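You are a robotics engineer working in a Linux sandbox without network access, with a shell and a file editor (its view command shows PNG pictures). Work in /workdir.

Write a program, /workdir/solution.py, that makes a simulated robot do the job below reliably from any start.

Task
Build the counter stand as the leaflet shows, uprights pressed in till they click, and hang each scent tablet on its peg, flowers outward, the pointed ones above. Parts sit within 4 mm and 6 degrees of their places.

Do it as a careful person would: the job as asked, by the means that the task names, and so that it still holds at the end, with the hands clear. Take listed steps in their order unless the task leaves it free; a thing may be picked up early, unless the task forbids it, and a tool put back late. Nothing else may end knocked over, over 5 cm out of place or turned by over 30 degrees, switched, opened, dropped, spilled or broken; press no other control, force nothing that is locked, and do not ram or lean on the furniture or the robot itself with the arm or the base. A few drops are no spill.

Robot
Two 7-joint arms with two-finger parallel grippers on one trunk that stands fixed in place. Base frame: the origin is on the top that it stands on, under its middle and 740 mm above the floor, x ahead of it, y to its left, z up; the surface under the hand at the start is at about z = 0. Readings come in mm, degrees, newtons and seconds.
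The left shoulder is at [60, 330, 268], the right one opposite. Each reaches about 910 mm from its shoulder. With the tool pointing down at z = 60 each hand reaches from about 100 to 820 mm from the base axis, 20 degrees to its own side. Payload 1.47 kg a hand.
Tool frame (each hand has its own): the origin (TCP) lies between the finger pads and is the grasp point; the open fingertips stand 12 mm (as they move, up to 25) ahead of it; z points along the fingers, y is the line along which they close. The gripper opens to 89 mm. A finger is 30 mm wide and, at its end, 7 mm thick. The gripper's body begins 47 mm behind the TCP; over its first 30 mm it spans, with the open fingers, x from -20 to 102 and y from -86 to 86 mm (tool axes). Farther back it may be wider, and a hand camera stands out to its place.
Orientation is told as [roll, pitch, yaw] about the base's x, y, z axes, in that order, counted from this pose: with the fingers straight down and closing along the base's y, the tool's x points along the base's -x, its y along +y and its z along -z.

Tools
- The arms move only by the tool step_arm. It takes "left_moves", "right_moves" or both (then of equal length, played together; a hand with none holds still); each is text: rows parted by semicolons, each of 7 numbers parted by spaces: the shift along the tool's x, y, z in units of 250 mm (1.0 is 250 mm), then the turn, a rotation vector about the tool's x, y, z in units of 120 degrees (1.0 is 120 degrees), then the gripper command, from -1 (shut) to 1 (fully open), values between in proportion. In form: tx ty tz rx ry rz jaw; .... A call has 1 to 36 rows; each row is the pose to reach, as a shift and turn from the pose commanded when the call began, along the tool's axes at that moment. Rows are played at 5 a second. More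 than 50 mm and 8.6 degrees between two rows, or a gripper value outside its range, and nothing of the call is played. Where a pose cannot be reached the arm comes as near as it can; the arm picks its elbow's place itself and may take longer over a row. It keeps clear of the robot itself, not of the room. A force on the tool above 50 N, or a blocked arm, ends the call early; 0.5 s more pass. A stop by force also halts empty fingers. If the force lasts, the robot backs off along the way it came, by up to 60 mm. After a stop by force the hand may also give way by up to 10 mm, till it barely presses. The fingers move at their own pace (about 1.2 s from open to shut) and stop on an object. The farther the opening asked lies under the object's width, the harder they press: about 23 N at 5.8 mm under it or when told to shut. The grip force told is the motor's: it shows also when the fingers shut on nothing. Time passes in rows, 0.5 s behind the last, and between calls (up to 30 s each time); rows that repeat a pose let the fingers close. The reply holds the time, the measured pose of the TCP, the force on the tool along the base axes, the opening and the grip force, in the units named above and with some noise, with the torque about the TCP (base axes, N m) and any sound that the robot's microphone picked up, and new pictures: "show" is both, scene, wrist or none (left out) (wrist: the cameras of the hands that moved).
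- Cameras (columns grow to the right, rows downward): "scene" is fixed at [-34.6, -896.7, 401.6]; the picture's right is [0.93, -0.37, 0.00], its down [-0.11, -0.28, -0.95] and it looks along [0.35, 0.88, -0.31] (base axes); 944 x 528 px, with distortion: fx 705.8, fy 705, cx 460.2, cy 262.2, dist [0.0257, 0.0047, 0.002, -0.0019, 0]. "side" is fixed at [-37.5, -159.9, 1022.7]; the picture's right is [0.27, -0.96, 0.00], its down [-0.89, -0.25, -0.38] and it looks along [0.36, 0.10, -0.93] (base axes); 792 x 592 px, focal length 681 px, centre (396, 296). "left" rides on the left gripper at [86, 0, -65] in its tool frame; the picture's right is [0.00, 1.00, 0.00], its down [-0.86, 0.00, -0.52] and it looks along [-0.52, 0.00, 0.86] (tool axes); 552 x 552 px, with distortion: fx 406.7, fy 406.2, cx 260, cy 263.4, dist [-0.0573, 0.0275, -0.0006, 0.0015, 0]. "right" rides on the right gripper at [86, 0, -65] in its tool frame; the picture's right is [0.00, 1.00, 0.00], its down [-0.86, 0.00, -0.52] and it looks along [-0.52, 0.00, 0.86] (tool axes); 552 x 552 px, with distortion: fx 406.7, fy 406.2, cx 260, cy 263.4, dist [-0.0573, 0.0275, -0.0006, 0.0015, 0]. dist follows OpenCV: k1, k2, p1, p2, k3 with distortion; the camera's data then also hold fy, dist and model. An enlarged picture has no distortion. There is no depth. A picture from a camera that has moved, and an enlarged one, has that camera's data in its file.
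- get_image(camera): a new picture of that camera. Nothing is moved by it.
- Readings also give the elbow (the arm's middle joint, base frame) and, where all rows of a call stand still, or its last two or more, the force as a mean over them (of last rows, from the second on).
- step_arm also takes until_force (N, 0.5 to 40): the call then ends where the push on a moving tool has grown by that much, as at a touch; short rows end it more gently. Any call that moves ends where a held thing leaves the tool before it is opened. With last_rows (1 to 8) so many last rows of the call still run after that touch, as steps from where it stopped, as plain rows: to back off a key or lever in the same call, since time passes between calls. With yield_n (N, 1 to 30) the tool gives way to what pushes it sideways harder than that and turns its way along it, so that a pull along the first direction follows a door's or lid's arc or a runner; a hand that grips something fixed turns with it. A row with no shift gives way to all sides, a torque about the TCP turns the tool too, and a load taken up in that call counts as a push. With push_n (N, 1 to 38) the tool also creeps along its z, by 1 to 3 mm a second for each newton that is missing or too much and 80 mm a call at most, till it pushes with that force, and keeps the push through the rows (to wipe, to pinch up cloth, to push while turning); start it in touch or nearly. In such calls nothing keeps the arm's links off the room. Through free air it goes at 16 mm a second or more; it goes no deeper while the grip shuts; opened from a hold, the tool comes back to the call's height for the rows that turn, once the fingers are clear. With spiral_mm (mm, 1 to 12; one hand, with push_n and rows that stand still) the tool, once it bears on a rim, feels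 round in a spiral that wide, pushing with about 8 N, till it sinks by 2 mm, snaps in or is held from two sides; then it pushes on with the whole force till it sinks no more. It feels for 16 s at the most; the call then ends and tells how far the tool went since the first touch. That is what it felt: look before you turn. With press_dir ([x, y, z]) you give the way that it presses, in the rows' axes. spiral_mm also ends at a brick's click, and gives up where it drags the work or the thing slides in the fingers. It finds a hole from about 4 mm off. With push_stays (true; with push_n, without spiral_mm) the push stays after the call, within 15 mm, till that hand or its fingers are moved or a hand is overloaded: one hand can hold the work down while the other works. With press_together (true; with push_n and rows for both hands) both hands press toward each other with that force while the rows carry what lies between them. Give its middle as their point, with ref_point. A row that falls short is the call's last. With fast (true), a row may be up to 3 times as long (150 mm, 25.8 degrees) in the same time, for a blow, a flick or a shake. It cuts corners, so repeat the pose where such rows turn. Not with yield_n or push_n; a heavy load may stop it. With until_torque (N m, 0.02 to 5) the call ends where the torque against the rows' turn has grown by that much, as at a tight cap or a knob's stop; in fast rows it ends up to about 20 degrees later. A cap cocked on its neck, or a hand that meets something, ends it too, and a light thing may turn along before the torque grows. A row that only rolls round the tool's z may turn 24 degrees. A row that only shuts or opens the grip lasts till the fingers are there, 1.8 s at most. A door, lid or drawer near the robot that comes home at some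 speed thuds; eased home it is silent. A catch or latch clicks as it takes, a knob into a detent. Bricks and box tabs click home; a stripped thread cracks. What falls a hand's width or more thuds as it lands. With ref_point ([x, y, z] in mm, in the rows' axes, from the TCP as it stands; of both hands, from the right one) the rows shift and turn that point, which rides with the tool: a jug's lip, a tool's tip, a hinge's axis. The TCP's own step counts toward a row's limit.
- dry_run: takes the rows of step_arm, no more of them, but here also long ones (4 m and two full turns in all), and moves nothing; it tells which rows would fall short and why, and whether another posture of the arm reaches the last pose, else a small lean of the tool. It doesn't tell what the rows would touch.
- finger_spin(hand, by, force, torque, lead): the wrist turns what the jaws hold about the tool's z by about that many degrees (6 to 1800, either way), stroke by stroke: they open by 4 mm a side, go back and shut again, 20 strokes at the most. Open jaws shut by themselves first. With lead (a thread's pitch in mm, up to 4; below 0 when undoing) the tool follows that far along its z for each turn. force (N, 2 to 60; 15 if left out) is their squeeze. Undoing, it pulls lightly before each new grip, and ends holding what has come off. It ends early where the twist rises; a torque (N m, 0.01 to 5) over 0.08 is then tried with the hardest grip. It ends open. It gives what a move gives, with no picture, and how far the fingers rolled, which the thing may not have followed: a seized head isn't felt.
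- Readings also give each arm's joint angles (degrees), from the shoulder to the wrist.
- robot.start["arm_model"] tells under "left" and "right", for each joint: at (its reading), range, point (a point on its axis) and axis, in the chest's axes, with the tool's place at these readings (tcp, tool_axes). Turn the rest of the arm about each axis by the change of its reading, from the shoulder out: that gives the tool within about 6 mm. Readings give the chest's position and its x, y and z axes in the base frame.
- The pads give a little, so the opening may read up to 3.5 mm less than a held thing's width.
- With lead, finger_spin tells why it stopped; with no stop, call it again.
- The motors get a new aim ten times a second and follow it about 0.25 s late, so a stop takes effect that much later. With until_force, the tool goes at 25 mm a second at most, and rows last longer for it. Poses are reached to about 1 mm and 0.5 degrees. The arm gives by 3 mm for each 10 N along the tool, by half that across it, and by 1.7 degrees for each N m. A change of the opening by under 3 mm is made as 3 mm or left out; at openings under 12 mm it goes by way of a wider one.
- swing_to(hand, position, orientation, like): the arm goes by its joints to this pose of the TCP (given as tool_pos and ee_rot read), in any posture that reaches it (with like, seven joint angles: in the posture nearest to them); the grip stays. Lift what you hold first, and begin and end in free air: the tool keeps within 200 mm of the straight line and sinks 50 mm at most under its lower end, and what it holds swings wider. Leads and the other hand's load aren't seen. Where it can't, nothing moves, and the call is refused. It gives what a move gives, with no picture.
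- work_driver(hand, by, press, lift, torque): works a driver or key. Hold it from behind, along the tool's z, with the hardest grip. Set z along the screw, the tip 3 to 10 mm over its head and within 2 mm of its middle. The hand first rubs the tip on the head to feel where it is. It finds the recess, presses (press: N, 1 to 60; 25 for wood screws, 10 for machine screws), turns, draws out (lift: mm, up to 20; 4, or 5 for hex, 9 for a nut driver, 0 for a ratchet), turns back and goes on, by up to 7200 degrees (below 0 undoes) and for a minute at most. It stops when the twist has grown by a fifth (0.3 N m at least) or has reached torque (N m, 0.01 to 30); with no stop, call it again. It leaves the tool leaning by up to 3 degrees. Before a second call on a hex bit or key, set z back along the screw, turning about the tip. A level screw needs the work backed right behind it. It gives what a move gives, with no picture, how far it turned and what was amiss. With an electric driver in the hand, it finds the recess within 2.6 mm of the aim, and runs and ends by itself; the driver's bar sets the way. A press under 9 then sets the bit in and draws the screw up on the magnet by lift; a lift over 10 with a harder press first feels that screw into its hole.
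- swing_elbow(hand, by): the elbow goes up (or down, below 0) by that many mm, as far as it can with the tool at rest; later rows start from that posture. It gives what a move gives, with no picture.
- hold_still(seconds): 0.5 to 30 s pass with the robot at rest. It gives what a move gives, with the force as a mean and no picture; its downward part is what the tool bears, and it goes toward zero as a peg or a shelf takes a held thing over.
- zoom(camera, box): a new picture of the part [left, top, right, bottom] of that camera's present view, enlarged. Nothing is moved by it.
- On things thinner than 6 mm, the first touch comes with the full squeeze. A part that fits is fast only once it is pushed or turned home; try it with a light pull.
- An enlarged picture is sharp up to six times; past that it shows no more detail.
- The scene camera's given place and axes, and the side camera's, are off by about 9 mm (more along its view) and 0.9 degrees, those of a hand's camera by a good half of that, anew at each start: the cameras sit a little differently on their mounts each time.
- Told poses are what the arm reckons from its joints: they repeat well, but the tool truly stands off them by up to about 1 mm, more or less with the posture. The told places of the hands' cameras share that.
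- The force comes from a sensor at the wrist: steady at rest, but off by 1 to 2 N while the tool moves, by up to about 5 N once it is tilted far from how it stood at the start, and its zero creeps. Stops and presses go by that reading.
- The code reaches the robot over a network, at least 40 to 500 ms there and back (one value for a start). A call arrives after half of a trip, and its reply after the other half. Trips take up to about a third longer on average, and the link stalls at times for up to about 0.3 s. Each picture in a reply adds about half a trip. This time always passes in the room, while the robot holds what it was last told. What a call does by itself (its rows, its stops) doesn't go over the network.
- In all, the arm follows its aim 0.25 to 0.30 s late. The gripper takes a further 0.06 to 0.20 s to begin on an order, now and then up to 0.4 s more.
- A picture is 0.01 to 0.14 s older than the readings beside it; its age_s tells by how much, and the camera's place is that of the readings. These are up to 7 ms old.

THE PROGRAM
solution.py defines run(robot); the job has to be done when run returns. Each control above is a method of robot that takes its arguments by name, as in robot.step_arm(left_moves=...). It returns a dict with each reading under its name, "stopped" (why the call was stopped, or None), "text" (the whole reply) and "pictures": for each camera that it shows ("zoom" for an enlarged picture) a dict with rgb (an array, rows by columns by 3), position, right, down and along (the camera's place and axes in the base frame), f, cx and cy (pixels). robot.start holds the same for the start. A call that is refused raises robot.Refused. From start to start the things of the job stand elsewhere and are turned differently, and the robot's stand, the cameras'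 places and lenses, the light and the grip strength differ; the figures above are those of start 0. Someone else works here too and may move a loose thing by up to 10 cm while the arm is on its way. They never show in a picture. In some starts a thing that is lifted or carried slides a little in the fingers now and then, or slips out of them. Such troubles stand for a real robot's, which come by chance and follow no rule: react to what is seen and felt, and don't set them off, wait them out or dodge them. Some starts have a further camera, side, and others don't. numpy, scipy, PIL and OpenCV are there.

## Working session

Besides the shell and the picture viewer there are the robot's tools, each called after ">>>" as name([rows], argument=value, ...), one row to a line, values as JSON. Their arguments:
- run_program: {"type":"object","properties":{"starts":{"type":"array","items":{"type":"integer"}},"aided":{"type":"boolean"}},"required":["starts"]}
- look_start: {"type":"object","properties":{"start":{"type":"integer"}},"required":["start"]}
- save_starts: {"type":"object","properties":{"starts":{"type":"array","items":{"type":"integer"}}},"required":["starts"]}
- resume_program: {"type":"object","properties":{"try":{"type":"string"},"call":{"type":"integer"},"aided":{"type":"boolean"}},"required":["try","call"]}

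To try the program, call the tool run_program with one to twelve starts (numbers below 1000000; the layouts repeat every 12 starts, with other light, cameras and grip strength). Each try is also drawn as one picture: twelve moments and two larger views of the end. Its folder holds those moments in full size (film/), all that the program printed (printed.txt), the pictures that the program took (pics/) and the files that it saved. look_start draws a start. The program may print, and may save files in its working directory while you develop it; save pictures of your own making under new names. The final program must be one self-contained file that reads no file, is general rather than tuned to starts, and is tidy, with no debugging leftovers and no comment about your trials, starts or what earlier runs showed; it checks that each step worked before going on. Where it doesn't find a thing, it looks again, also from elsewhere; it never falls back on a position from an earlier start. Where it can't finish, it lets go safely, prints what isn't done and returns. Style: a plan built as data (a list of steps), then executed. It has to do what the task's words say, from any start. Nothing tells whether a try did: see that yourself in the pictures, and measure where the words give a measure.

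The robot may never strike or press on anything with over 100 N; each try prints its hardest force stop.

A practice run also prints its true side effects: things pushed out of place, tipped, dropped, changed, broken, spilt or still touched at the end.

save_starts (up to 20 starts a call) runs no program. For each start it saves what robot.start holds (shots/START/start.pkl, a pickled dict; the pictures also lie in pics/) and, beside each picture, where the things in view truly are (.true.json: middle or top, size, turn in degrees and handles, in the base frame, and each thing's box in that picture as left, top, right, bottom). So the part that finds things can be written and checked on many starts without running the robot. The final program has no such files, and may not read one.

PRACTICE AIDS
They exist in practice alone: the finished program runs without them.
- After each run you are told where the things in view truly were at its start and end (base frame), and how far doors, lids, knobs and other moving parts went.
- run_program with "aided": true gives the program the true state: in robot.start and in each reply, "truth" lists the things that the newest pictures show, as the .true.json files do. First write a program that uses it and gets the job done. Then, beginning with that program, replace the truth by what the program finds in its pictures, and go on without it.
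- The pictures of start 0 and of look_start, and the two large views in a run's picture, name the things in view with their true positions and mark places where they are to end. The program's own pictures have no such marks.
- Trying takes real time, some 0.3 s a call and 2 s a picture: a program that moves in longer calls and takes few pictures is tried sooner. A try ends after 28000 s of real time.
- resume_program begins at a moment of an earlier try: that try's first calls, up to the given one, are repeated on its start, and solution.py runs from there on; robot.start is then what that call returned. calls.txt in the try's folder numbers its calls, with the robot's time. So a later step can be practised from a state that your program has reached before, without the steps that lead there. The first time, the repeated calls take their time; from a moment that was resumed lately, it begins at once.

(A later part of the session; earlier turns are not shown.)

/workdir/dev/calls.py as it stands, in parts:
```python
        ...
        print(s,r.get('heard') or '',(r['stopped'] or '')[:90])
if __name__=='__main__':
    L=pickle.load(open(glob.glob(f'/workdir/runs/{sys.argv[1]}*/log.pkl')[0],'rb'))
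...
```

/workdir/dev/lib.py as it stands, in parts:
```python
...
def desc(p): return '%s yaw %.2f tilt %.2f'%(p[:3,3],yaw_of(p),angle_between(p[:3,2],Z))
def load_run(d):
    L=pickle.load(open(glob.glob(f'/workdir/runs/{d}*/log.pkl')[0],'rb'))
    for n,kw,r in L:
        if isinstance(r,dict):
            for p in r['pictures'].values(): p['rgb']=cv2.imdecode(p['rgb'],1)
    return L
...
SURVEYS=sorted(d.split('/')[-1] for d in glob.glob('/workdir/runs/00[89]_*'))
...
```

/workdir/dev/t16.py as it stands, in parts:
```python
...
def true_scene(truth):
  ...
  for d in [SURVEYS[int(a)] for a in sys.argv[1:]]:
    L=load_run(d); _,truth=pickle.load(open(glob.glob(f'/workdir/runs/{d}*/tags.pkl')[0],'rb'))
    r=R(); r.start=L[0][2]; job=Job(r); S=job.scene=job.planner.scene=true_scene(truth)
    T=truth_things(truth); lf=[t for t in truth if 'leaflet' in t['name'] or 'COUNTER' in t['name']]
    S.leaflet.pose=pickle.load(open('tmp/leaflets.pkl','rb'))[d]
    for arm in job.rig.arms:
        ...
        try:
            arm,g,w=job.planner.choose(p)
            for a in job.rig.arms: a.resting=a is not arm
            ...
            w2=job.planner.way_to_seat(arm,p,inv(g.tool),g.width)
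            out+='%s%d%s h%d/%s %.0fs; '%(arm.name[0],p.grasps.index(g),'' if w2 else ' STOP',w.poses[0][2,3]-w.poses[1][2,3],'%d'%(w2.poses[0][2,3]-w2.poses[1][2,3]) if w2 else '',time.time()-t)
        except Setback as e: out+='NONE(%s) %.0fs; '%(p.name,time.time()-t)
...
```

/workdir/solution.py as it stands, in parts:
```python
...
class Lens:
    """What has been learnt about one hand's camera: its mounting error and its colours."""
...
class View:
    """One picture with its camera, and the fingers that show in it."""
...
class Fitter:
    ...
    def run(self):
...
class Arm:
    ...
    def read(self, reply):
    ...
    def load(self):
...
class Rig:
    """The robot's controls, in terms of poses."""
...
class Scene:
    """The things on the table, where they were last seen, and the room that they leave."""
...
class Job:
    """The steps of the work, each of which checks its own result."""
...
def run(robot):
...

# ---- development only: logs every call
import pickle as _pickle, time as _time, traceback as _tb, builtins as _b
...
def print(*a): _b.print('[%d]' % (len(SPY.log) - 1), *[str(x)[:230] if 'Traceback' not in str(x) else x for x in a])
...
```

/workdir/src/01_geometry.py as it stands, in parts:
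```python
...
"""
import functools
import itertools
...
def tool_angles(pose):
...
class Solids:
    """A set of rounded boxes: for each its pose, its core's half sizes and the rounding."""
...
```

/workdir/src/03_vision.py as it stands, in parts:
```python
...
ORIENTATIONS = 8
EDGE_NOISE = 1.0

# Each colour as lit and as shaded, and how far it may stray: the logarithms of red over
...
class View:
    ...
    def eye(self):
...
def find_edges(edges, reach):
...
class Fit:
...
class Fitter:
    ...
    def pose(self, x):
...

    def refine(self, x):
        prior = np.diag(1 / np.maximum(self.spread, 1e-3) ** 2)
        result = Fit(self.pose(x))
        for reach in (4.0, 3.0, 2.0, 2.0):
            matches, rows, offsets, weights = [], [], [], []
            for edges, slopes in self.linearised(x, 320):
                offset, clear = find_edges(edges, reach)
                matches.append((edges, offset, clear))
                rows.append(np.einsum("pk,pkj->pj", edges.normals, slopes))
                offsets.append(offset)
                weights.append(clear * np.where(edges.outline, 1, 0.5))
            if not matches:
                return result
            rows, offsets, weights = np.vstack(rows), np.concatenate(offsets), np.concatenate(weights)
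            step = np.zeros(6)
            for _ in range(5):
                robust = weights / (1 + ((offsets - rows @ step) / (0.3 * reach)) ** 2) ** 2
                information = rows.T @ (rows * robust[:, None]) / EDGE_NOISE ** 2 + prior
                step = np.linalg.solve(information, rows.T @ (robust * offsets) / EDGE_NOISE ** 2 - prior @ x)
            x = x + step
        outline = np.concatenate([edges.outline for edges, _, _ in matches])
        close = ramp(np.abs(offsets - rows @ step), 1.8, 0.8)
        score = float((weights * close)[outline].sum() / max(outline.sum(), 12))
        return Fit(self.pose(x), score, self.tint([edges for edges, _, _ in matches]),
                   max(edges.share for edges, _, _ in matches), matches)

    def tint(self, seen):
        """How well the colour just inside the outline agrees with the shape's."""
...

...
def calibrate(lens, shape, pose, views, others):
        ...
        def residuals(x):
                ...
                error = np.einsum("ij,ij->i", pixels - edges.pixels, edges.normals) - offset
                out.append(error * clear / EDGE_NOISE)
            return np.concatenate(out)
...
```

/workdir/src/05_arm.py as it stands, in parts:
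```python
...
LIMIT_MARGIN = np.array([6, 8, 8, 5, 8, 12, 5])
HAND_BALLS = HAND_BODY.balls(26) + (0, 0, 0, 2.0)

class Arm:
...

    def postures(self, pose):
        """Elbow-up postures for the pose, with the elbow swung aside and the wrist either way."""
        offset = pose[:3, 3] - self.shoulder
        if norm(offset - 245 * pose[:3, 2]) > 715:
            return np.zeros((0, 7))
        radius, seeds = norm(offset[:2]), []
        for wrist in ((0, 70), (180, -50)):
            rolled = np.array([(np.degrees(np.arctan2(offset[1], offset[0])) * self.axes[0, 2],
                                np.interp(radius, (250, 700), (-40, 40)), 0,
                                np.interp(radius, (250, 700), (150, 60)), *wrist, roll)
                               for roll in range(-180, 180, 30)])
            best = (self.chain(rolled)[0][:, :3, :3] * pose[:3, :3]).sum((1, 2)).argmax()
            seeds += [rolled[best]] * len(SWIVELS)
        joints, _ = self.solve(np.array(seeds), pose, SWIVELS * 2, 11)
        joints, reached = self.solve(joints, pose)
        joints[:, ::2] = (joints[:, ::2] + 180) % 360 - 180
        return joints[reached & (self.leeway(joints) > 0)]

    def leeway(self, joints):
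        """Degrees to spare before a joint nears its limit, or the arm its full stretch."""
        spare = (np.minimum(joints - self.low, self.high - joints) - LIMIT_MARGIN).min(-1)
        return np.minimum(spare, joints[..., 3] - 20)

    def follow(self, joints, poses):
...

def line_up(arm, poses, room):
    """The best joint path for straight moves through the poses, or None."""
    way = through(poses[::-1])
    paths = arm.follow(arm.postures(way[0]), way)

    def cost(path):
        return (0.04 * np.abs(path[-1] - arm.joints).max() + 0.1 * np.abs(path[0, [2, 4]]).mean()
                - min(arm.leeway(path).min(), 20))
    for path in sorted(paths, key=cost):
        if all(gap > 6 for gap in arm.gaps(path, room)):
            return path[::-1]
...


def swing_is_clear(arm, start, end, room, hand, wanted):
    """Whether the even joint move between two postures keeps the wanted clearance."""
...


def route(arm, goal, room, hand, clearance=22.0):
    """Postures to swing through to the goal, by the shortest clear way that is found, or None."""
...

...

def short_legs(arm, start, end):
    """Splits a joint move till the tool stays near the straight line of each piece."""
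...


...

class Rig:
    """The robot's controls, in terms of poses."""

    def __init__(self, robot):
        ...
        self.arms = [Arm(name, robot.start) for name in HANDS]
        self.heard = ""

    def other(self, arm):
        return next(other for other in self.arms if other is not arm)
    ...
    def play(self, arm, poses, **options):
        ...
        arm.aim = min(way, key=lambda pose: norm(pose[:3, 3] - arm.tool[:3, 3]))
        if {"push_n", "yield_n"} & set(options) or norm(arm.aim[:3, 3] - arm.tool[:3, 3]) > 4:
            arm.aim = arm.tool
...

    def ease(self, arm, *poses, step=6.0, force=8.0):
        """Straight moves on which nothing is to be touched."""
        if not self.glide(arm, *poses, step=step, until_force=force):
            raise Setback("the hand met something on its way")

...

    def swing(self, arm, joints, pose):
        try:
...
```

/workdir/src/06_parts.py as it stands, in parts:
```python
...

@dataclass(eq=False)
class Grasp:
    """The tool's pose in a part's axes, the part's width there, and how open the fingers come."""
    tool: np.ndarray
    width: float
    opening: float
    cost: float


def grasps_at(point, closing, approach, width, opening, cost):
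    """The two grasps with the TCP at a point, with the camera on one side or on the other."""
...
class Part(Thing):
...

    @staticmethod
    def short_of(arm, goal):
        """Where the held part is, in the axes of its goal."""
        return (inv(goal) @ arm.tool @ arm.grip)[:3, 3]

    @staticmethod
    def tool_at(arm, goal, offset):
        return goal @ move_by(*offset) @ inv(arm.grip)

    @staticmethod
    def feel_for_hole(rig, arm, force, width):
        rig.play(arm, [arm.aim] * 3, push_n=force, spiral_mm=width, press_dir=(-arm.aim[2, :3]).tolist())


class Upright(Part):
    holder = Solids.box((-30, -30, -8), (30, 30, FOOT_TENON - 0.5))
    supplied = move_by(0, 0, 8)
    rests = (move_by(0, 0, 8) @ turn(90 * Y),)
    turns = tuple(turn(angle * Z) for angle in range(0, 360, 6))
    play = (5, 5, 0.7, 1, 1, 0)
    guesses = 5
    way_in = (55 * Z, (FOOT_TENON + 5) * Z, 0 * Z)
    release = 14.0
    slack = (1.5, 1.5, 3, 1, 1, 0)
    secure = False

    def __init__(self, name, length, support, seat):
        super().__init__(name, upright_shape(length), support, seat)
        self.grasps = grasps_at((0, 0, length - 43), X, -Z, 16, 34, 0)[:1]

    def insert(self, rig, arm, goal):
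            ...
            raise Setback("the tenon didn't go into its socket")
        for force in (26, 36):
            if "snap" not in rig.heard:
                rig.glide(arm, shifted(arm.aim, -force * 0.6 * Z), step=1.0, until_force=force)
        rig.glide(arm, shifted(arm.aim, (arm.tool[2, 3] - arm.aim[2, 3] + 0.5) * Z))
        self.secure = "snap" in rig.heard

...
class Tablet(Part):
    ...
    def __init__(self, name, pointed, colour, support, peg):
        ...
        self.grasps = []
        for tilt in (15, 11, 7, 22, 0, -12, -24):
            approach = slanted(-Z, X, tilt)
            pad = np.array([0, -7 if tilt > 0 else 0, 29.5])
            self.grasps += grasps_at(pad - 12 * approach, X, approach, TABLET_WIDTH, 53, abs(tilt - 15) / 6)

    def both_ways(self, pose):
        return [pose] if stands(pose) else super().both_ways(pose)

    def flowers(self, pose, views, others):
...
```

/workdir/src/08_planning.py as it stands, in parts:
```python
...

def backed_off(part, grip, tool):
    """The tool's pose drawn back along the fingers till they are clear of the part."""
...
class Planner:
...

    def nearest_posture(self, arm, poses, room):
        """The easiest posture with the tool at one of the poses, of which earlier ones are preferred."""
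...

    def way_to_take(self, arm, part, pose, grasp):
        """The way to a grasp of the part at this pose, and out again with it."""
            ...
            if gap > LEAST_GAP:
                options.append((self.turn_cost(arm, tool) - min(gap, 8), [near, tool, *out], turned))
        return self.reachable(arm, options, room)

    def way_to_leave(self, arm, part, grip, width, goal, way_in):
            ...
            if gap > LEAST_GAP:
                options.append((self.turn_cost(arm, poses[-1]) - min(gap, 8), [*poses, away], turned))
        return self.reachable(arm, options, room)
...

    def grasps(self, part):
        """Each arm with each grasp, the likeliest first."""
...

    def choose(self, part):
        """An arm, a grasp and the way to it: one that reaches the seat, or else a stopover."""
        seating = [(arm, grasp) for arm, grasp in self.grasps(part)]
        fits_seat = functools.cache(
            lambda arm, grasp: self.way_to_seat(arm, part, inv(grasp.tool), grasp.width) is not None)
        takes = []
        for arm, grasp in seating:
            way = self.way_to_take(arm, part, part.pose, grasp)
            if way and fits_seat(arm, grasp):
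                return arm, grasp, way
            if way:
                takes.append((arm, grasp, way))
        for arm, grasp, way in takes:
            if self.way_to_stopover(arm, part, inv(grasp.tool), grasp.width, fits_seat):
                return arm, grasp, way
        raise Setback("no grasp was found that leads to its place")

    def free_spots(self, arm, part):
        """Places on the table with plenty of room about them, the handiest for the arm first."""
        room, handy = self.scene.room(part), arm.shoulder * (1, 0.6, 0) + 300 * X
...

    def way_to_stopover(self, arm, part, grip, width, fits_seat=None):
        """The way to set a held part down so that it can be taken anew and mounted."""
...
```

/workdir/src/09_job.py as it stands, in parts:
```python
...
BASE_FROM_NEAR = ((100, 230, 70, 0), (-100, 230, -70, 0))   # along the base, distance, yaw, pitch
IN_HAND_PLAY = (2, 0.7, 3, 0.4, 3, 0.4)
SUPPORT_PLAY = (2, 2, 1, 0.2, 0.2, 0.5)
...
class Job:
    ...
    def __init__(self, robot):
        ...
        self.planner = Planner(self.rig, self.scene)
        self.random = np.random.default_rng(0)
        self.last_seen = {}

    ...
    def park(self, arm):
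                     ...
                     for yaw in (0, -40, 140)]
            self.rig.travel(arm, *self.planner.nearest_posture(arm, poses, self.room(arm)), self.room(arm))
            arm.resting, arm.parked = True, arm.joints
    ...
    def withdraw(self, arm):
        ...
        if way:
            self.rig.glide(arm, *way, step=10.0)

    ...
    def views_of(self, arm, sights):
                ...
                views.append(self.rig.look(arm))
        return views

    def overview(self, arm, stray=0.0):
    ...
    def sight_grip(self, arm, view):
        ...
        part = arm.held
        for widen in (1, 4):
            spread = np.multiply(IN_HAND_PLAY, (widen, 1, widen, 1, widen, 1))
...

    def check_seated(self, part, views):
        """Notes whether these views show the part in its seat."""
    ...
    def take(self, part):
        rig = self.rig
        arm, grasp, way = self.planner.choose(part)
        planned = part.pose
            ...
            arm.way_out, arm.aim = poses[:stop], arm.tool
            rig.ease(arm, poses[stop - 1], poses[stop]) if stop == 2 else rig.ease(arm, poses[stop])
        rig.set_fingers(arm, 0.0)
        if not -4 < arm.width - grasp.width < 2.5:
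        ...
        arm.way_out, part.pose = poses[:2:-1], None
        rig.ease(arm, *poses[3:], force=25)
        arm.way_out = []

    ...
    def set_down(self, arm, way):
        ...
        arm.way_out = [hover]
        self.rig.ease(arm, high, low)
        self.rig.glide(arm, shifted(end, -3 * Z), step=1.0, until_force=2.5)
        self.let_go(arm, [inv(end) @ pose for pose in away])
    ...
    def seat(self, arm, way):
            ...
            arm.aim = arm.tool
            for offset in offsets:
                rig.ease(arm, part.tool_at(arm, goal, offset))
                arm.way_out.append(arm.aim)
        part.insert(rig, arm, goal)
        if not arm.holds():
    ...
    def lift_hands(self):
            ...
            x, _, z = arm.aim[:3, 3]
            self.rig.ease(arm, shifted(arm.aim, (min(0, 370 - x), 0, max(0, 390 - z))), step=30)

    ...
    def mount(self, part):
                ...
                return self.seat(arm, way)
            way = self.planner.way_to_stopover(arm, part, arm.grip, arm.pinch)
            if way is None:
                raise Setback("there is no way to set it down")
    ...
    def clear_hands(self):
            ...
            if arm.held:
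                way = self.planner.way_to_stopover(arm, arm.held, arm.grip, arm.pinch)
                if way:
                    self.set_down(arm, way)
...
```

```bash
cd /workdir; cat > dev/replay.py <<'EOF'
"""dev: replays a try with its own solution.py; records what the fits were given"""
import pickle,glob,sys,types,cv2,numpy as np
class Done(BaseException): pass
def replay(d,patch=None,until=None,quiet=True):
    d=glob.glob(f'/workdir/runs/{d}*')[0]; L=pickle.load(open(d+'/log.pkl','rb'))
    src=open(d+'/solution.py').read().split('# ---- development only')[0]
    M=types.ModuleType('old'); sys.modules['old']=M; exec(compile(src,d+'/solution.py','exec'),M.__dict__)
    class Robot:
        class Refused(Exception): pass
        def __init__(s): s.k=0; s.start=s.dec(L[0][2])
        def dec(s,r): return dict(r,pictures={k:dict(p,rgb=cv2.imdecode(p['rgb'],1)) for k,p in r['pictures'].items()})
        def __getattr__(s,name):
            def call(**kw):
                s.k+=1
                if s.k>=len(L) or (until and s.k>until): raise Done
                n,k,r=L[s.k]
                if n!=name or set(k)!=set(kw): print('DIVERGED at',s.k,n,name); raise Done
                if isinstance(r,str): raise s.Refused(r)
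                return s.dec(r)
            return call
    R=Robot(); M.R=R; M.L=L
    init=M.Job.__init__
    def keep(job,robot): M.job=job; init(job,robot)
    M.Job.__init__=keep
    if quiet: M.print=lambda *a:None
    if patch: patch(M)
    try: M.run(R)
    except Done: pass
    return M
def record(d):
    """saves, for each look after the survey, the state before it"""
    rec={}
    def patch(M):
        look=M.Rig.look
        def spy(rig,arm):
            v=look(rig,arm); S=M.job.scene
            rec[M.R.k]=dict(arm=arm.name,width=arm.width,error=arm.lens.error.copy(),table=arm.lens.table,held=arm.held and arm.held.name,grip=arm.grip,
                things={t.name:(t.pose,t.placed) for t in S.things},surveyed=S.surveyed,caller=sys._getframe(1).f_code.co_name,tool=arm.tool,
                part=getattr(sys._getframe(1).f_locals.get('part'),'name',None))
            return v
        M.Rig.look=spy
    M=replay(d,patch); pickle.dump(rec,open(glob.glob(f'/workdir/runs/{d}*')[0]+'/rec.pkl','wb')); print(d,len(rec),'looks, last call',M.R.k)
if __name__=='__main__':
    for d in sys.argv[1:]: record(d)
EOF
cat >> dev/lib.py <<'EOF'
def looks(d):
    """(call, record, view, scene, truth) for each recorded look"""
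    d=glob.glob(f'/workdir/runs/{d}*')[0]; L=pickle.load(open(d+'/log.pkl','rb')); rec=pickle.load(open(d+'/rec.pkl','rb'))
    for k,r in rec.items():
        p=L[k][2]['pictures'][r['arm']]; lens=Lens(); lens.error,lens.table=r['error'],r['table']
        v=View(dict(p,rgb=cv2.imdecode(p['rgb'],1)),lens,r['width']); S=Scene(); S.surveyed=r['surveyed']
        for t in S.things: t.pose,t.placed=r['things'][t.name]
        S.by={t.name:t for t in S.things}
        yield k,r,v,S,L[k][2].get('truth',[])
EOF
export OMP_NUM_THREADS=1; time python3 dev/replay.py 010_start3 &  python3 dev/replay.py 010_start8; wait; python3 - <<'EOF'
import pickle
L=pickle.load(open('/workdir/runs/010_start3/log.pkl','rb')); print(L[92][2]['truth'][:3])
r=pickle.load(open('/workdir/runs/010_start3/rec.pkl','rb')); print(r[92]['error'], r[211]['error'])
EOF
```

```text
010_start8 24 looks, last call 97
010_start3 65 looks, last call 244
[{'name': 'marble stand base', 'centre': [414.0, -17.0, 12.0], 'size': [310.0, 120.0, 24.0], 'yaw': -96.0, 'tilt': 0, 'foot_top_z': [0.0, 24.0]}, {'name': 'plain peg rail', 'centre': [222.0, -10.0, 11.0], 'size': [300.0, 44.0, 22.0], 'yaw': -120.0, 'tilt': 0, 'foot_top_z': [0.0, 22.0]}, {'name': 'arched scent tablet', 'centre': [345.0, -352.0, 37.0], 'size': [42.0, 10.0, 62.0], 'yaw': -105.0, 'tilt': 0, 'foot_top_z': [6.0, 68.0]}]
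[ 2.43335343  0.85567607  7.40476519  0.35216989 -0.26880932  0.47467827] [-5.13455984 -1.20844283  5.33738807  0.24310742  0.11320536  0.33492652]
real	1m20.530s
user	1m17.835s
sys	0m0.996s
```

```bash
cd /workdir; python3 - <<'EOF'
s=open('src/03_vision.py').read()
a=s.index('    def refine(self, x):'); b=s.index('    def tint(self, seen):')
s=s[:a]+'''    def refine(self, x):
        """Least squares on the edges found nearby; a seventh unknown lets the outline swell."""
        prior = np.diag(1 / np.maximum([*self.spread, EDGE_BIAS], 1e-3) ** 2)
        for reach in (4.0, 3.0, 2.0, 2.0):
            matches, rows = [], []
            for edges, slopes in self.linearised(x, 320):
                matches.append((edges, *find_edges(edges, reach)))
                rows.append(np.c_[np.einsum("pk,pkj->pj", edges.normals, slopes), edges.outline])
            if not matches:
                return Fit(self.pose(x))
            rows, (outline, offsets, clear) = np.vstack(rows), map(np.concatenate, zip(
                *((edges.outline, offset, clear) for edges, offset, clear in matches)))
            weights, step = clear * np.where(outline, 1, 0.5) / EDGE_NOISE ** 2, np.zeros(7)
            for _ in range(5):
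                robust = weights / (1 + ((offsets - rows @ step) / (0.3 * reach)) ** 2) ** 2
                step = np.linalg.solve(rows.T @ (rows * robust[:, None]) + prior,
                                       rows.T @ (robust * offsets) - prior[:, :6] @ x)
            x = x + step[:6]
        close = ramp(np.abs(offsets - rows @ step), 1.8, 0.8)
        seen = [edges for edges, _, _ in matches]
        return Fit(self.pose(x), float((clear * close)[outline].sum() / max(outline.sum(), 12)),
                   self.tint(seen), max(edges.share for edges in seen), matches)

'''+s[b:]
s=s.replace('EDGE_NOISE = 1.0\n','EDGE_NOISE, EDGE_BIAS = 1.0, 0.5   # in pixels\n')
open('src/03_vision.py','w').write(s)
EOF
cat > dev/t20.py <<'EOF'
from lib import *
import lib
def nearest(truth,th,pose):
    c=th.centre(pose); t=min(truth,key=lambda t:norm(np.array(t['centre'])-c))
    p=placed(*t['centre'][:2],t['foot_top_z'][0],t['yaw'])
    return p@move_by(0,13,0) if 'rail' in t['name'] else p
def err(th,p,q):
    if isinstance(th,Upright): q=placed(*q[:3,3],0)
    r=rotvec_of(p@inv(q))*((1,1,0) if isinstance(th,Upright) else 1)
    return ' '.join('%5.1f'%v for v in [*(p[:3,3]-q[:3,3])])+' |'+' '.join('%4.1f'%v for v in r)
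for k,r,v,S,truth in looks(sys.argv[1]):
    if not r['surveyed']: continue
    o='%3d %-22s'%(k,r['part'])
    for noise,bias in((1,1e-3),(1,.5),(2,1)):
        lib.EDGE_NOISE,lib.EDGE_BIAS=noise,bias
        if r['caller']=='sight_part':
            p=S.by[r['part']]
            if p.pose is None: continue
            q=nearest(truth,p,p.pose); f=S.refit(p,q,[v]); o+='  P '+err(p,f.pose,q)+' %.2f'%f.score
        elif r['held']:
            p=S.by[r['held']]; g=min((inv(g.tool@spin) for g in p.grasps for spin in (np.eye(4),)),key=lambda g:norm((g-r['grip'])[:3,2])+norm((g-r['grip'])[:3,3])+(0 if isinstance(p,Upright) else norm((g-r['grip'])[:3,0])))
            f=fit(p.shape,v.tool@g,[v],IN_HAND_PLAY,pivot=v.tool); e=inv(v.tool)@f.pose
            o+='  H '+' '.join('%5.1f'%x for x in (e-g)[:3,3])+' |'+' '.join('%4.1f'%x for x in rotvec_of(e@inv(g)))+' %.2f'%f.score
    if r['held']:
        lib.EDGE_NOISE,lib.EDGE_BIAS=1,.5
        q=nearest(truth,S.base,S.base.pose); f=S.refit(S.base,S.base.pose,[v],SUPPORT_PLAY,p.shape.solids.at(v.tool@r['grip'])); o+='  B '+err(S.base,f.pose,q)+' %.2f %.2f'%(f.score,f.share)
    if len(o)>30: print(o)
EOF
python3 dev/t20.py 010_start3
```

```text
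 81 left tall upright       P   1.0  -0.1  -0.1 | 0.4 -0.2 -0.0 0.91  P   0.1  -0.2   0.0 | 0.2 -0.0 -0.0 0.92  P   0.1  -0.2   0.0 | 0.1 -0.0 -0.0 0.92
 83 left tall upright       P   1.2  -0.1  -0.4 | 0.4 -0.2 -0.0 0.96  P  -0.2  -0.2  -0.0 | 0.1  0.1 -0.0 0.96  P  -0.2  -0.2  -0.0 | 0.1  0.1 -0.0 0.96
 89 left tall upright       H   0.0  -0.4  -1.0 | 0.1  0.3 -0.0 0.92  H   0.4  -0.4  -1.5 | 0.1  0.1  0.0 0.92  H   0.3  -0.4  -1.3 | 0.1  0.1  0.0 0.92  B  -0.1  -0.3  -0.9 |-0.1 -0.0  0.1 1.00 0.76
 92 left tall upright       H  -2.1  -0.4   4.9 | 0.1 -0.8  0.0 0.80  H  -2.0  -0.4   4.8 | 0.1 -0.9  0.0 0.79  H  -0.1  -0.2   0.0 | 0.0 -0.1  0.0 0.84  B  -0.2  -0.2  -0.8 | 0.1 -0.0  0.1 1.00 0.43
103 right tall upright      P   1.9  -1.1  -0.1 | 0.3 -0.5 -0.0 0.95  P   0.4  -0.6   0.0 | 0.0 -0.0 -0.0 0.96  P   0.4  -0.6   0.0 | 0.0 -0.0 -0.0 0.96
105 right tall upright      P   2.4  -1.4  -0.5 | 0.3 -0.5 -0.0 0.95  P   0.7  -0.8  -0.1 | 0.0 -0.0 -0.0 0.95  P   0.4  -0.7  -0.0 |-0.0  0.0 -0.0 0.95
112 right tall upright      H   2.8   0.1   1.6 |-0.1  0.8  0.0 0.93  H   3.2   0.1   1.2 |-0.1  0.7  0.0 0.93  H   3.2   0.1   1.4 |-0.1  0.8  0.0 0.94  B  -0.3  -0.3  -1.2 | 0.0  0.0  0.1 1.00 0.41
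115 right tall upright      H   2.9   0.0   2.2 |-0.1  1.2 -0.0 0.90  H   3.4   0.0   1.1 |-0.1  0.7  0.0 0.93  H   3.4  -0.0   1.4 |-0.1  0.9  0.0 0.93  B  -0.1  -0.7  -1.1 |-0.0  0.0  0.1 1.00 0.32
126 left short upright      P   0.7  -0.9  -0.1 | 0.1 -0.4 -0.0 0.90  P   0.3  -0.7  -0.0 | 0.0 -0.2 -0.0 0.93  P   0.3  -0.6  -0.0 | 0.0 -0.1 -0.0 0.93
128 left short upright      P   1.9  -1.1  -0.5 | 0.4 -0.9 -0.0 0.97  P   0.2  -0.0  -0.0 | 0.0  0.1 -0.0 0.97  P   0.2  -0.0  -0.0 | 0.1  0.1 -0.0 0.97
133 left short upright      H   1.4  -0.2  -0.5 | 0.1  1.3  0.0 0.87  H   1.5  -0.2  -0.5 | 0.1  1.3  0.0 0.88  H   1.5  -0.2  -0.6 | 0.1  1.2  0.0 0.88  B   0.3  -0.5   0.5 |-0.1  0.1  0.1 1.00 0.69
136 left short upright      H   1.3  -0.2  -0.8 |-0.0  0.8  0.0 0.83  H   1.4  -0.2  -1.0 |-0.0  0.7  0.0 0.83  H   1.3  -0.2  -0.8 | 0.0  0.9  0.0 0.83  B   0.1  -0.6  -0.8 | 0.1 -0.0  0.1 0.82 0.24
147 right short upright     P   0.6  -0.5  -0.1 | 0.3 -0.2 -0.0 0.90  P   0.4  -0.4   0.0 | 0.2 -0.0 -0.0 0.92  P   0.4  -0.4   0.0 | 0.2 -0.0 -0.0 0.92
149 right short upright     P   1.5  -1.2  -0.4 | 0.3 -0.4 -0.0 0.97  P   0.4  -0.9   0.0 | 0.0  0.0 -0.0 0.98  P   0.4  -1.0   0.0 | 0.0  0.0 -0.0 0.98
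154 right short upright     H  -0.2   0.0  -1.0 |-0.2  0.7  0.0 0.90  H   0.2   0.0  -1.5 |-0.3  0.4 -0.0 0.94  H   0.2   0.0  -1.3 |-0.2  0.5 -0.0 0.91  B   0.1  -0.8  -0.3 |-0.1  0.0  0.1 1.00 0.37
157 right short upright     H  -0.2  -0.0  -1.1 |-0.2  0.6  0.0 0.86  H   0.1  -0.0  -1.3 |-0.2  0.5  0.0 0.90  H   0.2  -0.1  -1.3 |-0.1  0.4  0.0 0.89  B   1.1  -0.4   0.3 |-0.1  0.1  0.2 0.97 0.18
168 plain rail              P  -0.5  -1.2   0.1 |-0.1  0.1 -0.3 0.91  P  -0.4  -0.9   0.5 |-0.1  0.0 -0.3 0.92  P  -0.5  -1.1   0.2 |-0.0  0.0 -0.3 0.91
170 plain rail              P  -0.3  -0.9  -0.3 |-0.2  0.1 -0.3 0.90  P   0.1  -0.3   0.3 |-0.1  0.1 -0.3 0.88  P   0.1  -0.3   0.3 |-0.1  0.0 -0.3 0.88
175 plain rail              H  -0.3  -0.2  -1.2 |-0.1 -0.3  0.1 0.91  H  -0.5  -0.3  -0.1 | 0.2  0.1  0.1 0.98  H  -0.5  -0.3  -0.2 | 0.1  0.1  0.1 0.97  B   0.1  -1.1  -1.0 |-0.0 -0.0  0.1 1.00 0.26
178 plain rail              H  -0.3  -0.2  -1.2 | 0.0 -0.3  0.1 0.91  H  -0.3  -0.2  -1.1 | 0.0 -0.3  0.1 0.91  H  -0.3  -0.2  -1.1 | 0.0 -0.3  0.1 0.91  B  -0.1   0.1  -0.8 |-0.0  0.0  0.1 1.00 0.37
187 slotted rail            P   0.6  -2.0   0.4 | 0.1  0.0 -0.5 0.73  P   0.6  -2.0   0.5 | 0.1  0.0 -0.5 0.74  P   0.6  -1.7   0.2 | 0.0  0.0 -0.5 0.74
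189 slotted rail            P   0.8  -1.9   0.2 | 0.1  0.0 -0.5 0.84  P   0.7  -1.3  -0.1 | 0.1  0.0 -0.5 0.84  P   0.7  -1.3  -0.1 | 0.0  0.0 -0.5 0.82
195 slotted rail            H  -1.3  -0.2  -0.2 |-0.2  0.3  0.1 0.83  H  -1.7  -0.2   0.1 |-0.0  0.1  0.1 0.87  H  -1.6  -0.2   0.1 |-0.0  0.1  0.1 0.88  B  -0.2  -0.5  -1.2 |-0.0  0.0  0.0 1.00 0.21
198 slotted rail            H  -1.6  -0.2  -0.3 |-0.1  0.2  0.1 0.80  H  -1.8  -0.2   0.1 | 0.1  0.1  0.1 0.86  H  -1.7  -0.2   0.1 | 0.0  0.1  0.1 0.86  B  -0.4  -0.4  -1.1 |-0.0  0.0 -0.0 1.00 0.19
211 pink arched tablet      P   0.4   0.3  -0.7 |-0.1 -0.6 -0.5 0.92  P   0.6   0.2  -0.5 |-0.2 -0.8 -0.5 0.92  P  -0.0   0.4  -0.1 |-0.1 -0.4 -0.5 0.92
213 pink arched tablet      P   0.3   0.4  -0.9 | 0.1  0.1 -0.7 0.91  P   0.3   0.4  -0.8 | 0.0  0.1 -0.6 0.90  P  -0.1   0.5  -0.4 |-0.0 -0.2 -0.8 0.90
240 pink arched tablet      P  -0.2  -0.3  -0.5 |-0.1 -0.1  0.5 0.94  P  -0.2  -0.3  -0.4 |-0.1 -0.1  0.5 0.94  P  -0.4  -0.3  -0.1 |-0.0 -0.1  0.5 0.94
```

```bash
cd /workdir; python3 - <<'EOF'
def sub(path, old, new, count=1):
    s=open(path).read(); assert old in s, (path, old[:60]); open(path,'w').write(s.replace(old,new,count))
sub('src/03_vision.py','EDGE_NOISE, EDGE_BIAS = 1.0, 0.5','EDGE_NOISE, EDGE_BIAS = 2.0, 1.0')
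sub('src/03_vision.py','out.append(error * clear / EDGE_NOISE)','out.append(error * clear)')
EOF
cat > dev/t21.py <<'EOF'
import sys; sys.path.insert(0,'dev')
from replay import *
np.set_printoptions(suppress=True,precision=0,linewidth=200)
def patch(M):
    r=M.route
    def spy(arm,goal,room,hand,clearance=22.):
        out=r(arm,goal,room,hand,clearance)
        if out is None:
            print(M.R.k,arm.name,arm.joints,goal,list(arm.gaps(np.array([arm.joints,goal]),room,hand)),[t.name for t in M.job.scene.things if t.pose is not None])
            for j in (arm.joints,goal):
              t=arm.chain(j)[0][0]; P=arm.follow(j[None],M.between(t,M.shifted(t,280*M.Z),20))
              print(t[:3,3],len(P),P and (np.array(list(arm.gaps(P[0],room,hand)))))
        return out
    M.route=spy
replay('010_start3',patch,until=27)
EOF
python3 dev/t21.py
```

```text
26 left [ 30. -15.   2. 148.   7.  36. 156.] [-69. -22.   0. 110.   0.  92. 111.] [16.40805798275852, 40.0] ['base', 'left tall upright', 'right tall upright', 'left short upright', 'right short upright']
[397. 114. 161.] 1 [16. 16. 17. 26. 32. 33. 36. 40. 40. 40. 40. 40. 40. 40.]
[190. 660. 400.] 0 []
```

```bash
cd /workdir; python3 - <<'EOF'
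def sub(path, old, new, count=1):
    s=open(path).read(); assert old in s, (path, old[:60]); open(path,'w').write(s.replace(old,new,count))
def cut(path, a, b, new):
    s=open(path).read(); i=s.index(a); j=s.index(b,i) if b else len(s); open(path,'w').write(s[:i]+new+s[j:])
A='src/05_arm.py'
cut(A,'    def postures(self','    def leeway(','''    def postures(self, pose):
        """Elbow-up postures for the pose, with the elbow swung aside by various angles."""
        offset = pose[:3, 3] - self.shoulder
        if norm(offset - 245 * pose[:3, 2]) > 715:
            return np.zeros((0, 7))
        radius = norm(offset[:2])
        seeds = np.array([(np.degrees(np.arctan2(offset[1], offset[0])) * self.axes[0, 2],
                           np.interp(radius, (250, 700), (-40, 40)), 0,
                           np.interp(radius, (250, 700), (150, 60)), 0, 70, roll)
                          for roll in range(-180, 180, 30)])
        best = (self.chain(seeds)[0][:, :3, :3] * pose[:3, :3]).sum((1, 2)).argmax()
        joints, _ = self.solve(seeds[[best] * len(SWIVELS)], pose, SWIVELS, 11)
        joints, reached = self.solve(joints, pose)
        joints[:, ::2] = (joints[:, ::2] + 180) % 360 - 180
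        return joints[reached & (self.leeway(joints) > 0)]

    def strain(self, path):
        """How unhandy a joint path is: twisted, near a limit, or far from the present posture."""
        path = np.atleast_2d(path)
        return (0.05 * np.abs(path[:, [2, 4]]).max(0).sum() + 0.01 * np.abs(path[0] - self.joints).max()
                - 0.3 * min(self.leeway(path).min(), 12))

''')
cut(A,'def line_up(','def swing_is_clear','''def line_up(arm, poses, room):
    """The best joint path for straight moves through the poses, or None."""
    way = through(poses)
    for path in sorted(arm.follow(arm.postures(way[0]), way), key=arm.strain):
        if all(gap > 6 for gap in arm.gaps(path, room)) and min(arm.gaps(path[::3], Solids(), HAND_BALLS)) > 8:
            return path
    return None


''')
cut(A,'def route(','def short_legs','''def shortest_chain(nodes, is_clear):
    """The shortest chain of clear legs from the first node to the second, or None."""
    cost = np.linalg.norm((nodes[:, None] - nodes) * (1, 1, 1, 1, 0.6, 0.6, 0.4), axis=-1) + 25
    clear = set()
    for _ in range(400):
        before = dijkstra(cost, indices=0, return_predecessors=True)[1]
        if before[1] < 0:
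            break
        stops = [1]
        while stops[0]:
            stops.insert(0, before[stops[0]])
        for leg in (leg for leg in zip(stops, stops[1:]) if leg not in clear):
            if not is_clear(*nodes[list(leg)]):
                cost[leg] = cost[leg[::-1]] = 0
                break
            clear.add(leg)
        else:
            return list(nodes[stops[1:]])
    return None


def route(arm, goal, room, random):
    """Postures to swing through to the goal, by the shortest clear way that is found, or None."""
    nodes, hand = [arm.joints, goal], arm.hand(arm.width, arm.load)
    ends = list(zip(nodes, arm.chain(nodes)[0], arm.gaps(nodes, room, hand)))

    def wanted(tool):
        return min(CLEARANCE, *(gap - 2 + 0.12 * norm(tool[:3, 3] - end[:3, 3]) for _, end, gap in ends))

    def is_clear(start, end):
        return swing_is_clear(arm, start, end, room, hand, wanted)
    for (joints, tool, _), lift in itertools.product(ends, (50, 110, 190, 280)):
        nodes += [path[-1] for path in arm.follow(joints[None], between(tool, shifted(tool, lift * Z), 25))]
    for _ in range(5):
        stops = shortest_chain(np.array(nodes), is_clear)
        if stops:
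            return stops
        for _ in range(20):
            a, b = (nodes[k] for k in random.integers(len(nodes), size=2))
            node = a + (b - a) * random.random() + random.normal(size=7) * (14, 12, 6, 12, 6, 10, 25)
            if arm.leeway(node) > 0 and next(arm.gaps(node, room, hand)) >= CLEARANCE:
                nodes.append(node)
    return None


''')
sub(A,'HAND_BALLS = ','CLEARANCE = 25.0                  # what a swinging arm keeps from everything\nHAND_BALLS = ')
sub(A,'''        self.heard = ""

''','''        self.heard, self.random = "", np.random.default_rng(0)

''')
sub(A,'''        if {"push_n", "yield_n"} & set(options) or norm(arm.aim[:3, 3] - arm.tool[:3, 3]) > 4:''',
'''        if {"push_n", "yield_n"} & set(options) or norm(arm.aim[:3, 3] - arm.tool[:3, 3]) > 4 + norm(arm.force) / 2:''')
cut(A,'    def swing(self',None,'''    def swing(self, arm, joints, pose=None, splits=3):
        """An even joint move; one that is refused is made in halves."""
        pose = arm.chain(joints)[0][0] if pose is None else pose
        try:
            reply = self.note(self.robot.swing_to(
                hand=arm.name, position=pose[:3, 3].tolist(), orientation=tool_angles(pose).tolist(),
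                like=joints.tolist()))
        except self.robot.Refused as refusal:
            if not splits:
                raise Setback(f"a swing was refused: {refusal}") from refusal
            self.swing(arm, (arm.joints + joints) / 2, None, splits - 1)
            return self.swing(arm, joints, pose, splits - 1)
        arm.aim = arm.tool if reply["stopped"] else pose
        if reply["stopped"]:
            raise Setback(f"a swing was stopped: {reply['stopped']}")

    def travel(self, arm, joints, pose, room):
        """Takes the arm through free air to a posture, with the tool at the pose."""
        stops = route(arm, joints, room, self.random)
        if stops is None:
            raise NoWay("no clear way was found for the arm")
        legs = [leg for a, b in zip([arm.joints] + stops, stops) for leg in short_legs(arm, a, b)]
        for leg in legs[:-1]:
            self.swing(arm, leg)
        self.swing(arm, joints, pose)
''')
sub(A,'''class Rig:''','''class NoWay(Setback):
    """The arm can't get there from where it is."""


class Rig:''')
sub(A,'''    def ease(self, arm, *poses, step=6.0, force=8.0):
        """Straight moves on which nothing is to be touched."""
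        if not self.glide(arm, *poses, step=step, until_force=force):
            raise Setback("the hand met something on its way")''','''    def move(self, arm, *poses):
        """Straight moves through free air."""
        if not self.glide(arm, *poses):
            raise Setback("the hand was stopped on its way")

    def ease(self, arm, *poses, force=8.0):
        """Slow straight moves close to things, which end at the first touch."""
        if not self.glide(arm, *poses, step=5.0, until_force=force):
            raise Setback("the hand met something on its way")''')

P='src/08_planning.py'
cut(P,'@dataclass\nclass Way','def backed_off','''@dataclass
class Way:
    """Straight moves of the tool that begin and end in free air, and the posture to begin in."""
    cost: float
    joints: np.ndarray
    poses: list
    part_pose: np.ndarray


''')
cut(P,'    def nearest_posture','    def way_to_take','''    @staticmethod
    def easiest_posture(arm, poses, room):
        """The easiest posture with the tool at one of the poses, of which earlier ones are preferred."""
        hand = arm.hand(arm.width, arm.load)
        options = [(arm.strain(joints) + 0.5 * rank, joints, pose)
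                   for rank, pose in enumerate(poses) for joints in arm.postures(pose)]
        for _, joints, pose in sorted(options, key=lambda option: option[0]):
            if next(arm.gaps(joints, room, hand)) > 15:
                return joints, pose
        raise NoWay("the arm can't get there")

    @staticmethod
    def best_way(arm, options, room):
        """Of (clearance, poses, part's pose), the best that the arm can follow, from as high as it can."""
        def promise(option):
            joints = arm.postures(option[1][0])
            return min(map(arm.strain, joints), default=np.inf) - min(option[0], 8)
        for gap, poses, part_pose in sorted(options, key=promise)[:10]:
            way = None
            for height in HOVER_HEIGHTS:
                whole = [shifted(poses[0], height * Z), *poses, shifted(poses[-1], height * Z)]
                path = line_up(arm, whole, room)
                if path is None or way and arm.strain(path) > way.cost + min(gap, 8) + 2:
                    break
                way = Way(arm.strain(path) - min(gap, 8), path[0], whole, part_pose)
            if way:
                return way
        return None

''')
sub(P,'options.append((self.turn_cost(arm, tool) - min(gap, 8), [near, tool, *out], turned))','options.append((gap, [near, tool, *out], turned))')
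sub(P,'options.append((self.turn_cost(arm, poses[-1]) - min(gap, 8), [*poses, away], turned))','options.append((gap, [*poses, away], turned))')
sub(P,'self.reachable','self.best_way',2)
cut(P,'    def grasps(self','    def free_spots','''    def choose(self, part):
        """An arm, a grasp and the way to it: the best that reaches the seat, or else a stopover."""
        @functools.cache
        def to_seat(arm, grasp):
            return self.way_to_seat(arm, part, inv(grasp.tool), grasp.width)

        def mountable(pose):
            return any(to_seat(arm, grasp) and self.way_to_take(arm, part, pose, grasp) for arm, grasp in pairs)
        pairs = sorted(itertools.product(self.rig.arms, part.grasps), key=lambda pair: pair[1].cost)
        takes = [(grasp.cost + way.cost + 3 * arm.resting, arm, grasp, way) for arm, grasp in pairs
                 if (way := self.way_to_take(arm, part, part.pose, grasp))]
        direct = [(cost + to_seat(arm, grasp).cost, arm, grasp, way)
                  for cost, arm, grasp, way in takes if to_seat(arm, grasp)]
        for _, arm, grasp, way in sorted(direct or takes, key=lambda take: take[0]):
            if direct or self.way_to_stopover(arm, part, inv(grasp.tool), grasp.width, mountable):
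                return arm, grasp, way, mountable
        raise Setback("no grasp was found that leads to its place")

''')
cut(P,'    def way_to_stopover',None,'''    def way_to_stopover(self, arm, part, grip, width, suits):
        """The way to set a held part down on the table, in a pose that suits."""
        for spot, rest, yaw in itertools.product(
                self.free_spots(arm, part), part.rests, (-90, -45, -135, 0, 180, 45, 135, 90)):
            goal = placed(*spot, yaw) @ rest
            way = self.way_to_leave(arm, part, grip, width, goal, [goal[2, :3] * z for z in (50, 8, 0)])
            if way and suits(goal):
                return way
        return None
''')

J='src/09_job.py'
sub(J,'IN_HAND_PLAY = (2, 0.7, 3, 0.4, 3, 0.4)','GRIP_PLAY, SLIDE_PLAY = (0.8, 0.6, 0.8, 0.3, 0.5, 0.3), (6, 0.7, 8, 0.5, 8, 0.5)')
sub(J,'        self.random = np.random.default_rng(0)\n        self.last_seen = {}','        self.random, self.last_seen = self.rig.random, {}\n        self.suits = None   # tells whether the part in hand could be mounted from a pose on the table')
sub(J,'nearest_posture','easiest_posture',9)
cut(J,'            posture = self.planner.easiest_posture(arm, poses, self.room(arm))\n            if','        return views\n','''            with contextlib.suppress(NoWay):
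                self.go(arm, *self.planner.easiest_posture(arm, poses, self.room(arm)))
                views.append(self.rig.look(arm))
''')
sub('src/01_geometry.py','import functools','import contextlib\nimport functools')
cut(J,'        for widen in (1, 4):','    def check_seated','''        still, slid = (fit(part.shape, view.tool @ arm.grip, [view], spread, pivot=view.tool)
                       for spread in (GRIP_PLAY, SLIDE_PLAY))
        found = slid if slid.score > still.score + 0.1 else still
        if found.quality < SURE:
            raise Setback("it can't be made out in the fingers")
        arm.grip = inv(view.tool) @ part.oriented(found.pose, [view], Solids())

''')
sub(J,'arm, grasp, way = self.planner.choose(part)','arm, grasp, way, self.suits = self.planner.choose(part)')
sub(J,'            rig.ease(arm, poses[stop - 1], poses[stop]) if stop == 2 else rig.ease(arm, poses[stop])\n','''            rig.move(arm, poses[1])
        rig.ease(arm, poses[2])
''')
sub(J,'        rig.ease(arm, *poses[3:], force=25)\n','        rig.ease(arm, *poses[3:-1], force=25)\n        rig.move(arm, poses[-1])\n')
sub(J,'self.rig.glide(arm, *way, step=10.0)','self.rig.glide(arm, *way, step=15.0)')
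sub(J,'        self.rig.ease(arm, high, low)\n','        self.rig.move(arm, high)\n        self.rig.ease(arm, low)\n')
sub(J,'''            for offset in offsets:
                rig.ease(arm, part.tool_at(arm, goal, offset))
                arm.way_out.append(arm.aim)
''','''            for offset in offsets:
                (rig.move if offset is part.way_in[0] else rig.ease)(arm, part.tool_at(arm, goal, offset))
                arm.way_out.append(arm.aim)
''')
sub(J,'self.rig.ease(arm, shifted(arm.aim, (min(0, 370 - x), 0, max(0, 390 - z))), step=30)','self.rig.move(arm, shifted(arm.aim, (min(0, 370 - x), 0, max(0, 390 - z))))')
sub(J,'''            way = self.planner.way_to_stopover(arm, part, arm.grip, arm.pinch)
''','''            way = (self.planner.way_to_stopover(arm, part, arm.grip, arm.pinch, self.suits)
                   or self.planner.way_to_stopover(arm, part, arm.grip, arm.pinch, lambda pose: True))
''')
sub(J,'arm.held, arm.grip, arm.pinch)\n                if way:','arm.held, arm.grip, arm.pinch, lambda pose: True)\n                if way:')
sub('src/06_parts.py','''        for force in (26, 36):
            if "snap" not in rig.heard:
                rig.glide(arm, shifted(arm.aim, -force * 0.6 * Z), step=1.0, until_force=force)
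        rig.glide(arm, shifted(arm.aim, (arm.tool[2, 3] - arm.aim[2, 3] + 0.5) * Z))
''','''        for force in (26, 36):
            if "snap" not in rig.heard:
                rig.glide(arm, shifted(arm.aim, -force * 0.6 * Z), step=1.0, until_force=force)
                rig.glide(arm, shifted(arm.aim, (arm.tool[2, 3] - arm.aim[2, 3]) * Z))
''')
sub('dev/t16.py','nearest_posture','easiest_posture'); sub('dev/t16.py','arm,g,w=job','arm,g,w,_=job')
sub('dev/t16.py',"""out+='%s%d%s h%d/%s %.0fs; '%(arm.name[0],p.grasps.index(g),'' if w2 else ' STOP',w.poses[0][2,3]-w.poses[1][2,3],'%d'%(w2.poses[0][2,3]-w2.poses[1][2,3]) if w2 else '',time.time()-t)""",
"""out+='%s%d%s%s%s%s; '%(arm.name[0],p.grasps.index(g),'' if w2 else ' STOP',''.join(' h%d'%h for x in(w,w2) if x and (h:=x.poses[0][2,3]-x.poses[1][2,3])<100),''.join(' q%d'%h for x in(w,w2) if x and abs(h:=x.joints[2])>35),' %.0fs'%(time.time()-t) if time.time()-t>3 else '')""")
EOF
export OMP_NUM_THREADS=1; (python3 dev/t16.py 0 1 2 3 4 5 > tmp/o1 &  python3 dev/t16.py 6 7 8 9 10 11 > tmp/o2; wait); cat tmp/o1 tmp/o2
```

```text
008_start15: l0; l0; l0; l0; l0; l1; l1; l1; l1; l3; l4 q47; l6 h65; l0; l0; r0; 
009_start12: l0; l0 h65; l0; l0; l1; l1; r10 STOP; NONE(yellow arched tablet) 0s; l3; r13 STOP; r12 STOP q-38; r4; r12 STOP; l4; r0; 
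009_start13: l0; l0; l0; l0; r2 h64 q-111; r0; r1 h65; l3 h25 q-44; l3; l3; l1 h65; l3; l1; l1; r1; 
009_start14: l0; l0; l0; l0; l1; l1; r3; l8 STOP; l1; r9 STOP; r11 STOP; r2; l1; l1; r0 h65; 
009_start16: l0; l0; l0; l0; l0; l1; l1; l3 h65; l1; l3; l4 q44; l6 h65; l0; l0; r0; 
009_start17: l0; l0; l0; l0; l0; l1; l3 h65 q41; l10 STOP; l1; l8 STOP h65; l10 STOP h64 q40; l0 h65; l8 STOP; l2; l0; 
009_start18: l0; r0; r0; r0; r1; r0; r10 STOP; NONE(yellow arched tablet) 0s; r3; r10 STOP; r12 STOP; r4; r12 STOP; r10 STOP; r0; 
009_start19: l0; l0; l0; l0; l0; l0; r3; r3; r3; r3; r5; r2; r4; r2; r0; 
009_start20: l0; l0; l0; l0; l0; l1; l3; l3; l1; l1; l1; l1; l1; l1; l0; 
009_start21: l0; l0; l0; l0; l0; l1; l1; l1; l3; l3; l1 h64; l1 h25; l1; l1; l0; 
009_start22: l0; l0; l0; l0; l0; l1; l3; l9 STOP; l1; l4 STOP h25; l10 STOP; l0; l2; l0; l0; 
009_start23: l0; l0; l0; l0; l0; l1; l3; l3 h25 q-107; l1; l5 STOP; l9 STOP; l1; l1; l1; r0 h25 q58; 
```

```bash
cd /workdir; python3 - <<'EOF'
def sub(path, old, new, count=1):
    s=open(path).read(); assert old in s, (path, old[:60]); open(path,'w').write(s.replace(old,new,count))
sub('src/06_parts.py','for tilt in (15, 11, 7, 22, 0, -12, -24):','for tilt in (15, 11, 7, 22, 0, -12, -24, -36):')
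sub('src/06_parts.py','''TABLET_WIDTH, 53, abs(tilt - 15) / 6)
''','''TABLET_WIDTH, 53, abs(tilt - 15) / 6)
        for tilt in (0, -25, 25):
            approach = slanted(-Z, Y, tilt)
            self.grasps += grasps_at(36 * Z - 12 * approach, Y, approach, 10, 24, 8)
''')
EOF
cat > dev/t18.py <<'EOF'
from t16 import *
for d in (SURVEYS[1],SURVEYS[6]):
  L=load_run(d); _,truth=pickle.load(open(glob.glob(f'/workdir/runs/{d}*/tags.pkl')[0],'rb'))
  r=R(); r.start=L[0][2]; job=Job(r); S=job.scene=job.planner.scene=true_scene(truth); S.leaflet.pose=pickle.load(open('tmp/leaflets.pkl','rb'))[d]
  for arm in job.rig.arms:
    s=np.sign(arm.shoulder[1]); arm.parked=job.planner.easiest_posture(arm,[tool_pose(arm.shoulder*(1,1,0)+(130,330*s,400),(0,0,0))],Solids())[0]; arm.joints=arm.parked; arm.resting=True
  for k,p in enumerate(S.parts):
    if k in (7,):
        print(p.name,desc(p.pose))
        for arm in job.rig.arms:
          room=job.planner.room(arm,p); o=''
          for i,g in list(enumerate(p.grasps))[8:]:
            grip=inv(g.tool); tool=p.pose@g.tool; near=backed_off(p,grip,tool)
            hg=hand_gap(arm.hand(g.opening),[shifted(near,60*Z),near,tool],Solids.join([room,p.shape.solids.at(p.pose)]))
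            Q=arm.postures(tool); w=job.planner.way_to_take(arm,p,p.pose,g)
            o+=' %d:%s g%.0f q%d/%.0f/%.0f'%(i,'T%.0f'%w.cost if w else '-',hg,len(Q),max(arm.gaps(Q,room)) if len(Q) else 0,max(arm.gaps(Q,Solids(),HAND_BALLS)) if len(Q) else 0)
          print('  ',arm.name[0],o)
    p.placed=True; S.put(p,p.goal)
EOF
python3 dev/t18.py
```

```text
yellow arched tablet [ 171. -305.    6.] yaw -99.00 tilt 0.00
   l  8:- g-14 q7/7/40 9:- g-24 q7/7/40 10:- g-0 q7/35/40 11:- g-15 q7/35/40 12:- g-0 q7/40/40 13:- g-0 q7/40/40 14:- g-3 q7/40/40 15:- g4 q7/40/40 16:- g-14 q4/-28/40 17:- g-14 q7/6/40 18:T-8 g7 q6/40/40 19:T-3 g3 q7/40/40 20:- g-7 q0/0/0 21:- g-7 q0/0/0
   r  8:- g5 q0/0/0 9:- g5 q0/0/0 10:- g5 q0/0/0 11:- g5 q0/0/0 12:- g-0 q3/40/40 13:- g5 q3/40/2 14:- g-3 q7/40/40 15:- g4 q6/40/21 16:- g7 q0/0/0 17:- g7 q0/0/0 18:- g7 q0/0/0 19:- g7 q0/0/0 20:- g7 q0/0/0 21:- g7 q0/0/0
yellow arched tablet [ 182. -370.    6.] yaw -97.00 tilt 0.00
   l  8:- g-2 q7/-28/40 9:- g-29 q7/-28/40 10:- g5 q0/0/0 11:- g-11 q0/0/0 12:- g-1 q0/0/0 13:- g-1 q0/0/0 14:- g-4 q0/0/0 15:- g4 q0/0/0 16:- g-0 q5/-41/40 17:- g-0 q7/-28/40 18:- g-1 q5/40/40 19:- g-1 q7/40/40 20:- g7 q0/0/0 21:- g7 q0/0/0
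   r  8:- g5 q0/0/0 9:- g5 q0/0/0 10:- g5 q0/0/0 11:- g5 q0/0/0 12:- g-1 q7/40/40 13:- g5 q6/40/11 14:- g-4 q7/40/40 15:T-3 g4 q6/40/32 16:- g7 q0/0/0 17:- g7 q0/0/0 18:- g7 q0/0/0 19:- g7 q0/0/0 20:- g7 q0/0/0 21:- g7 q0/0/0
```

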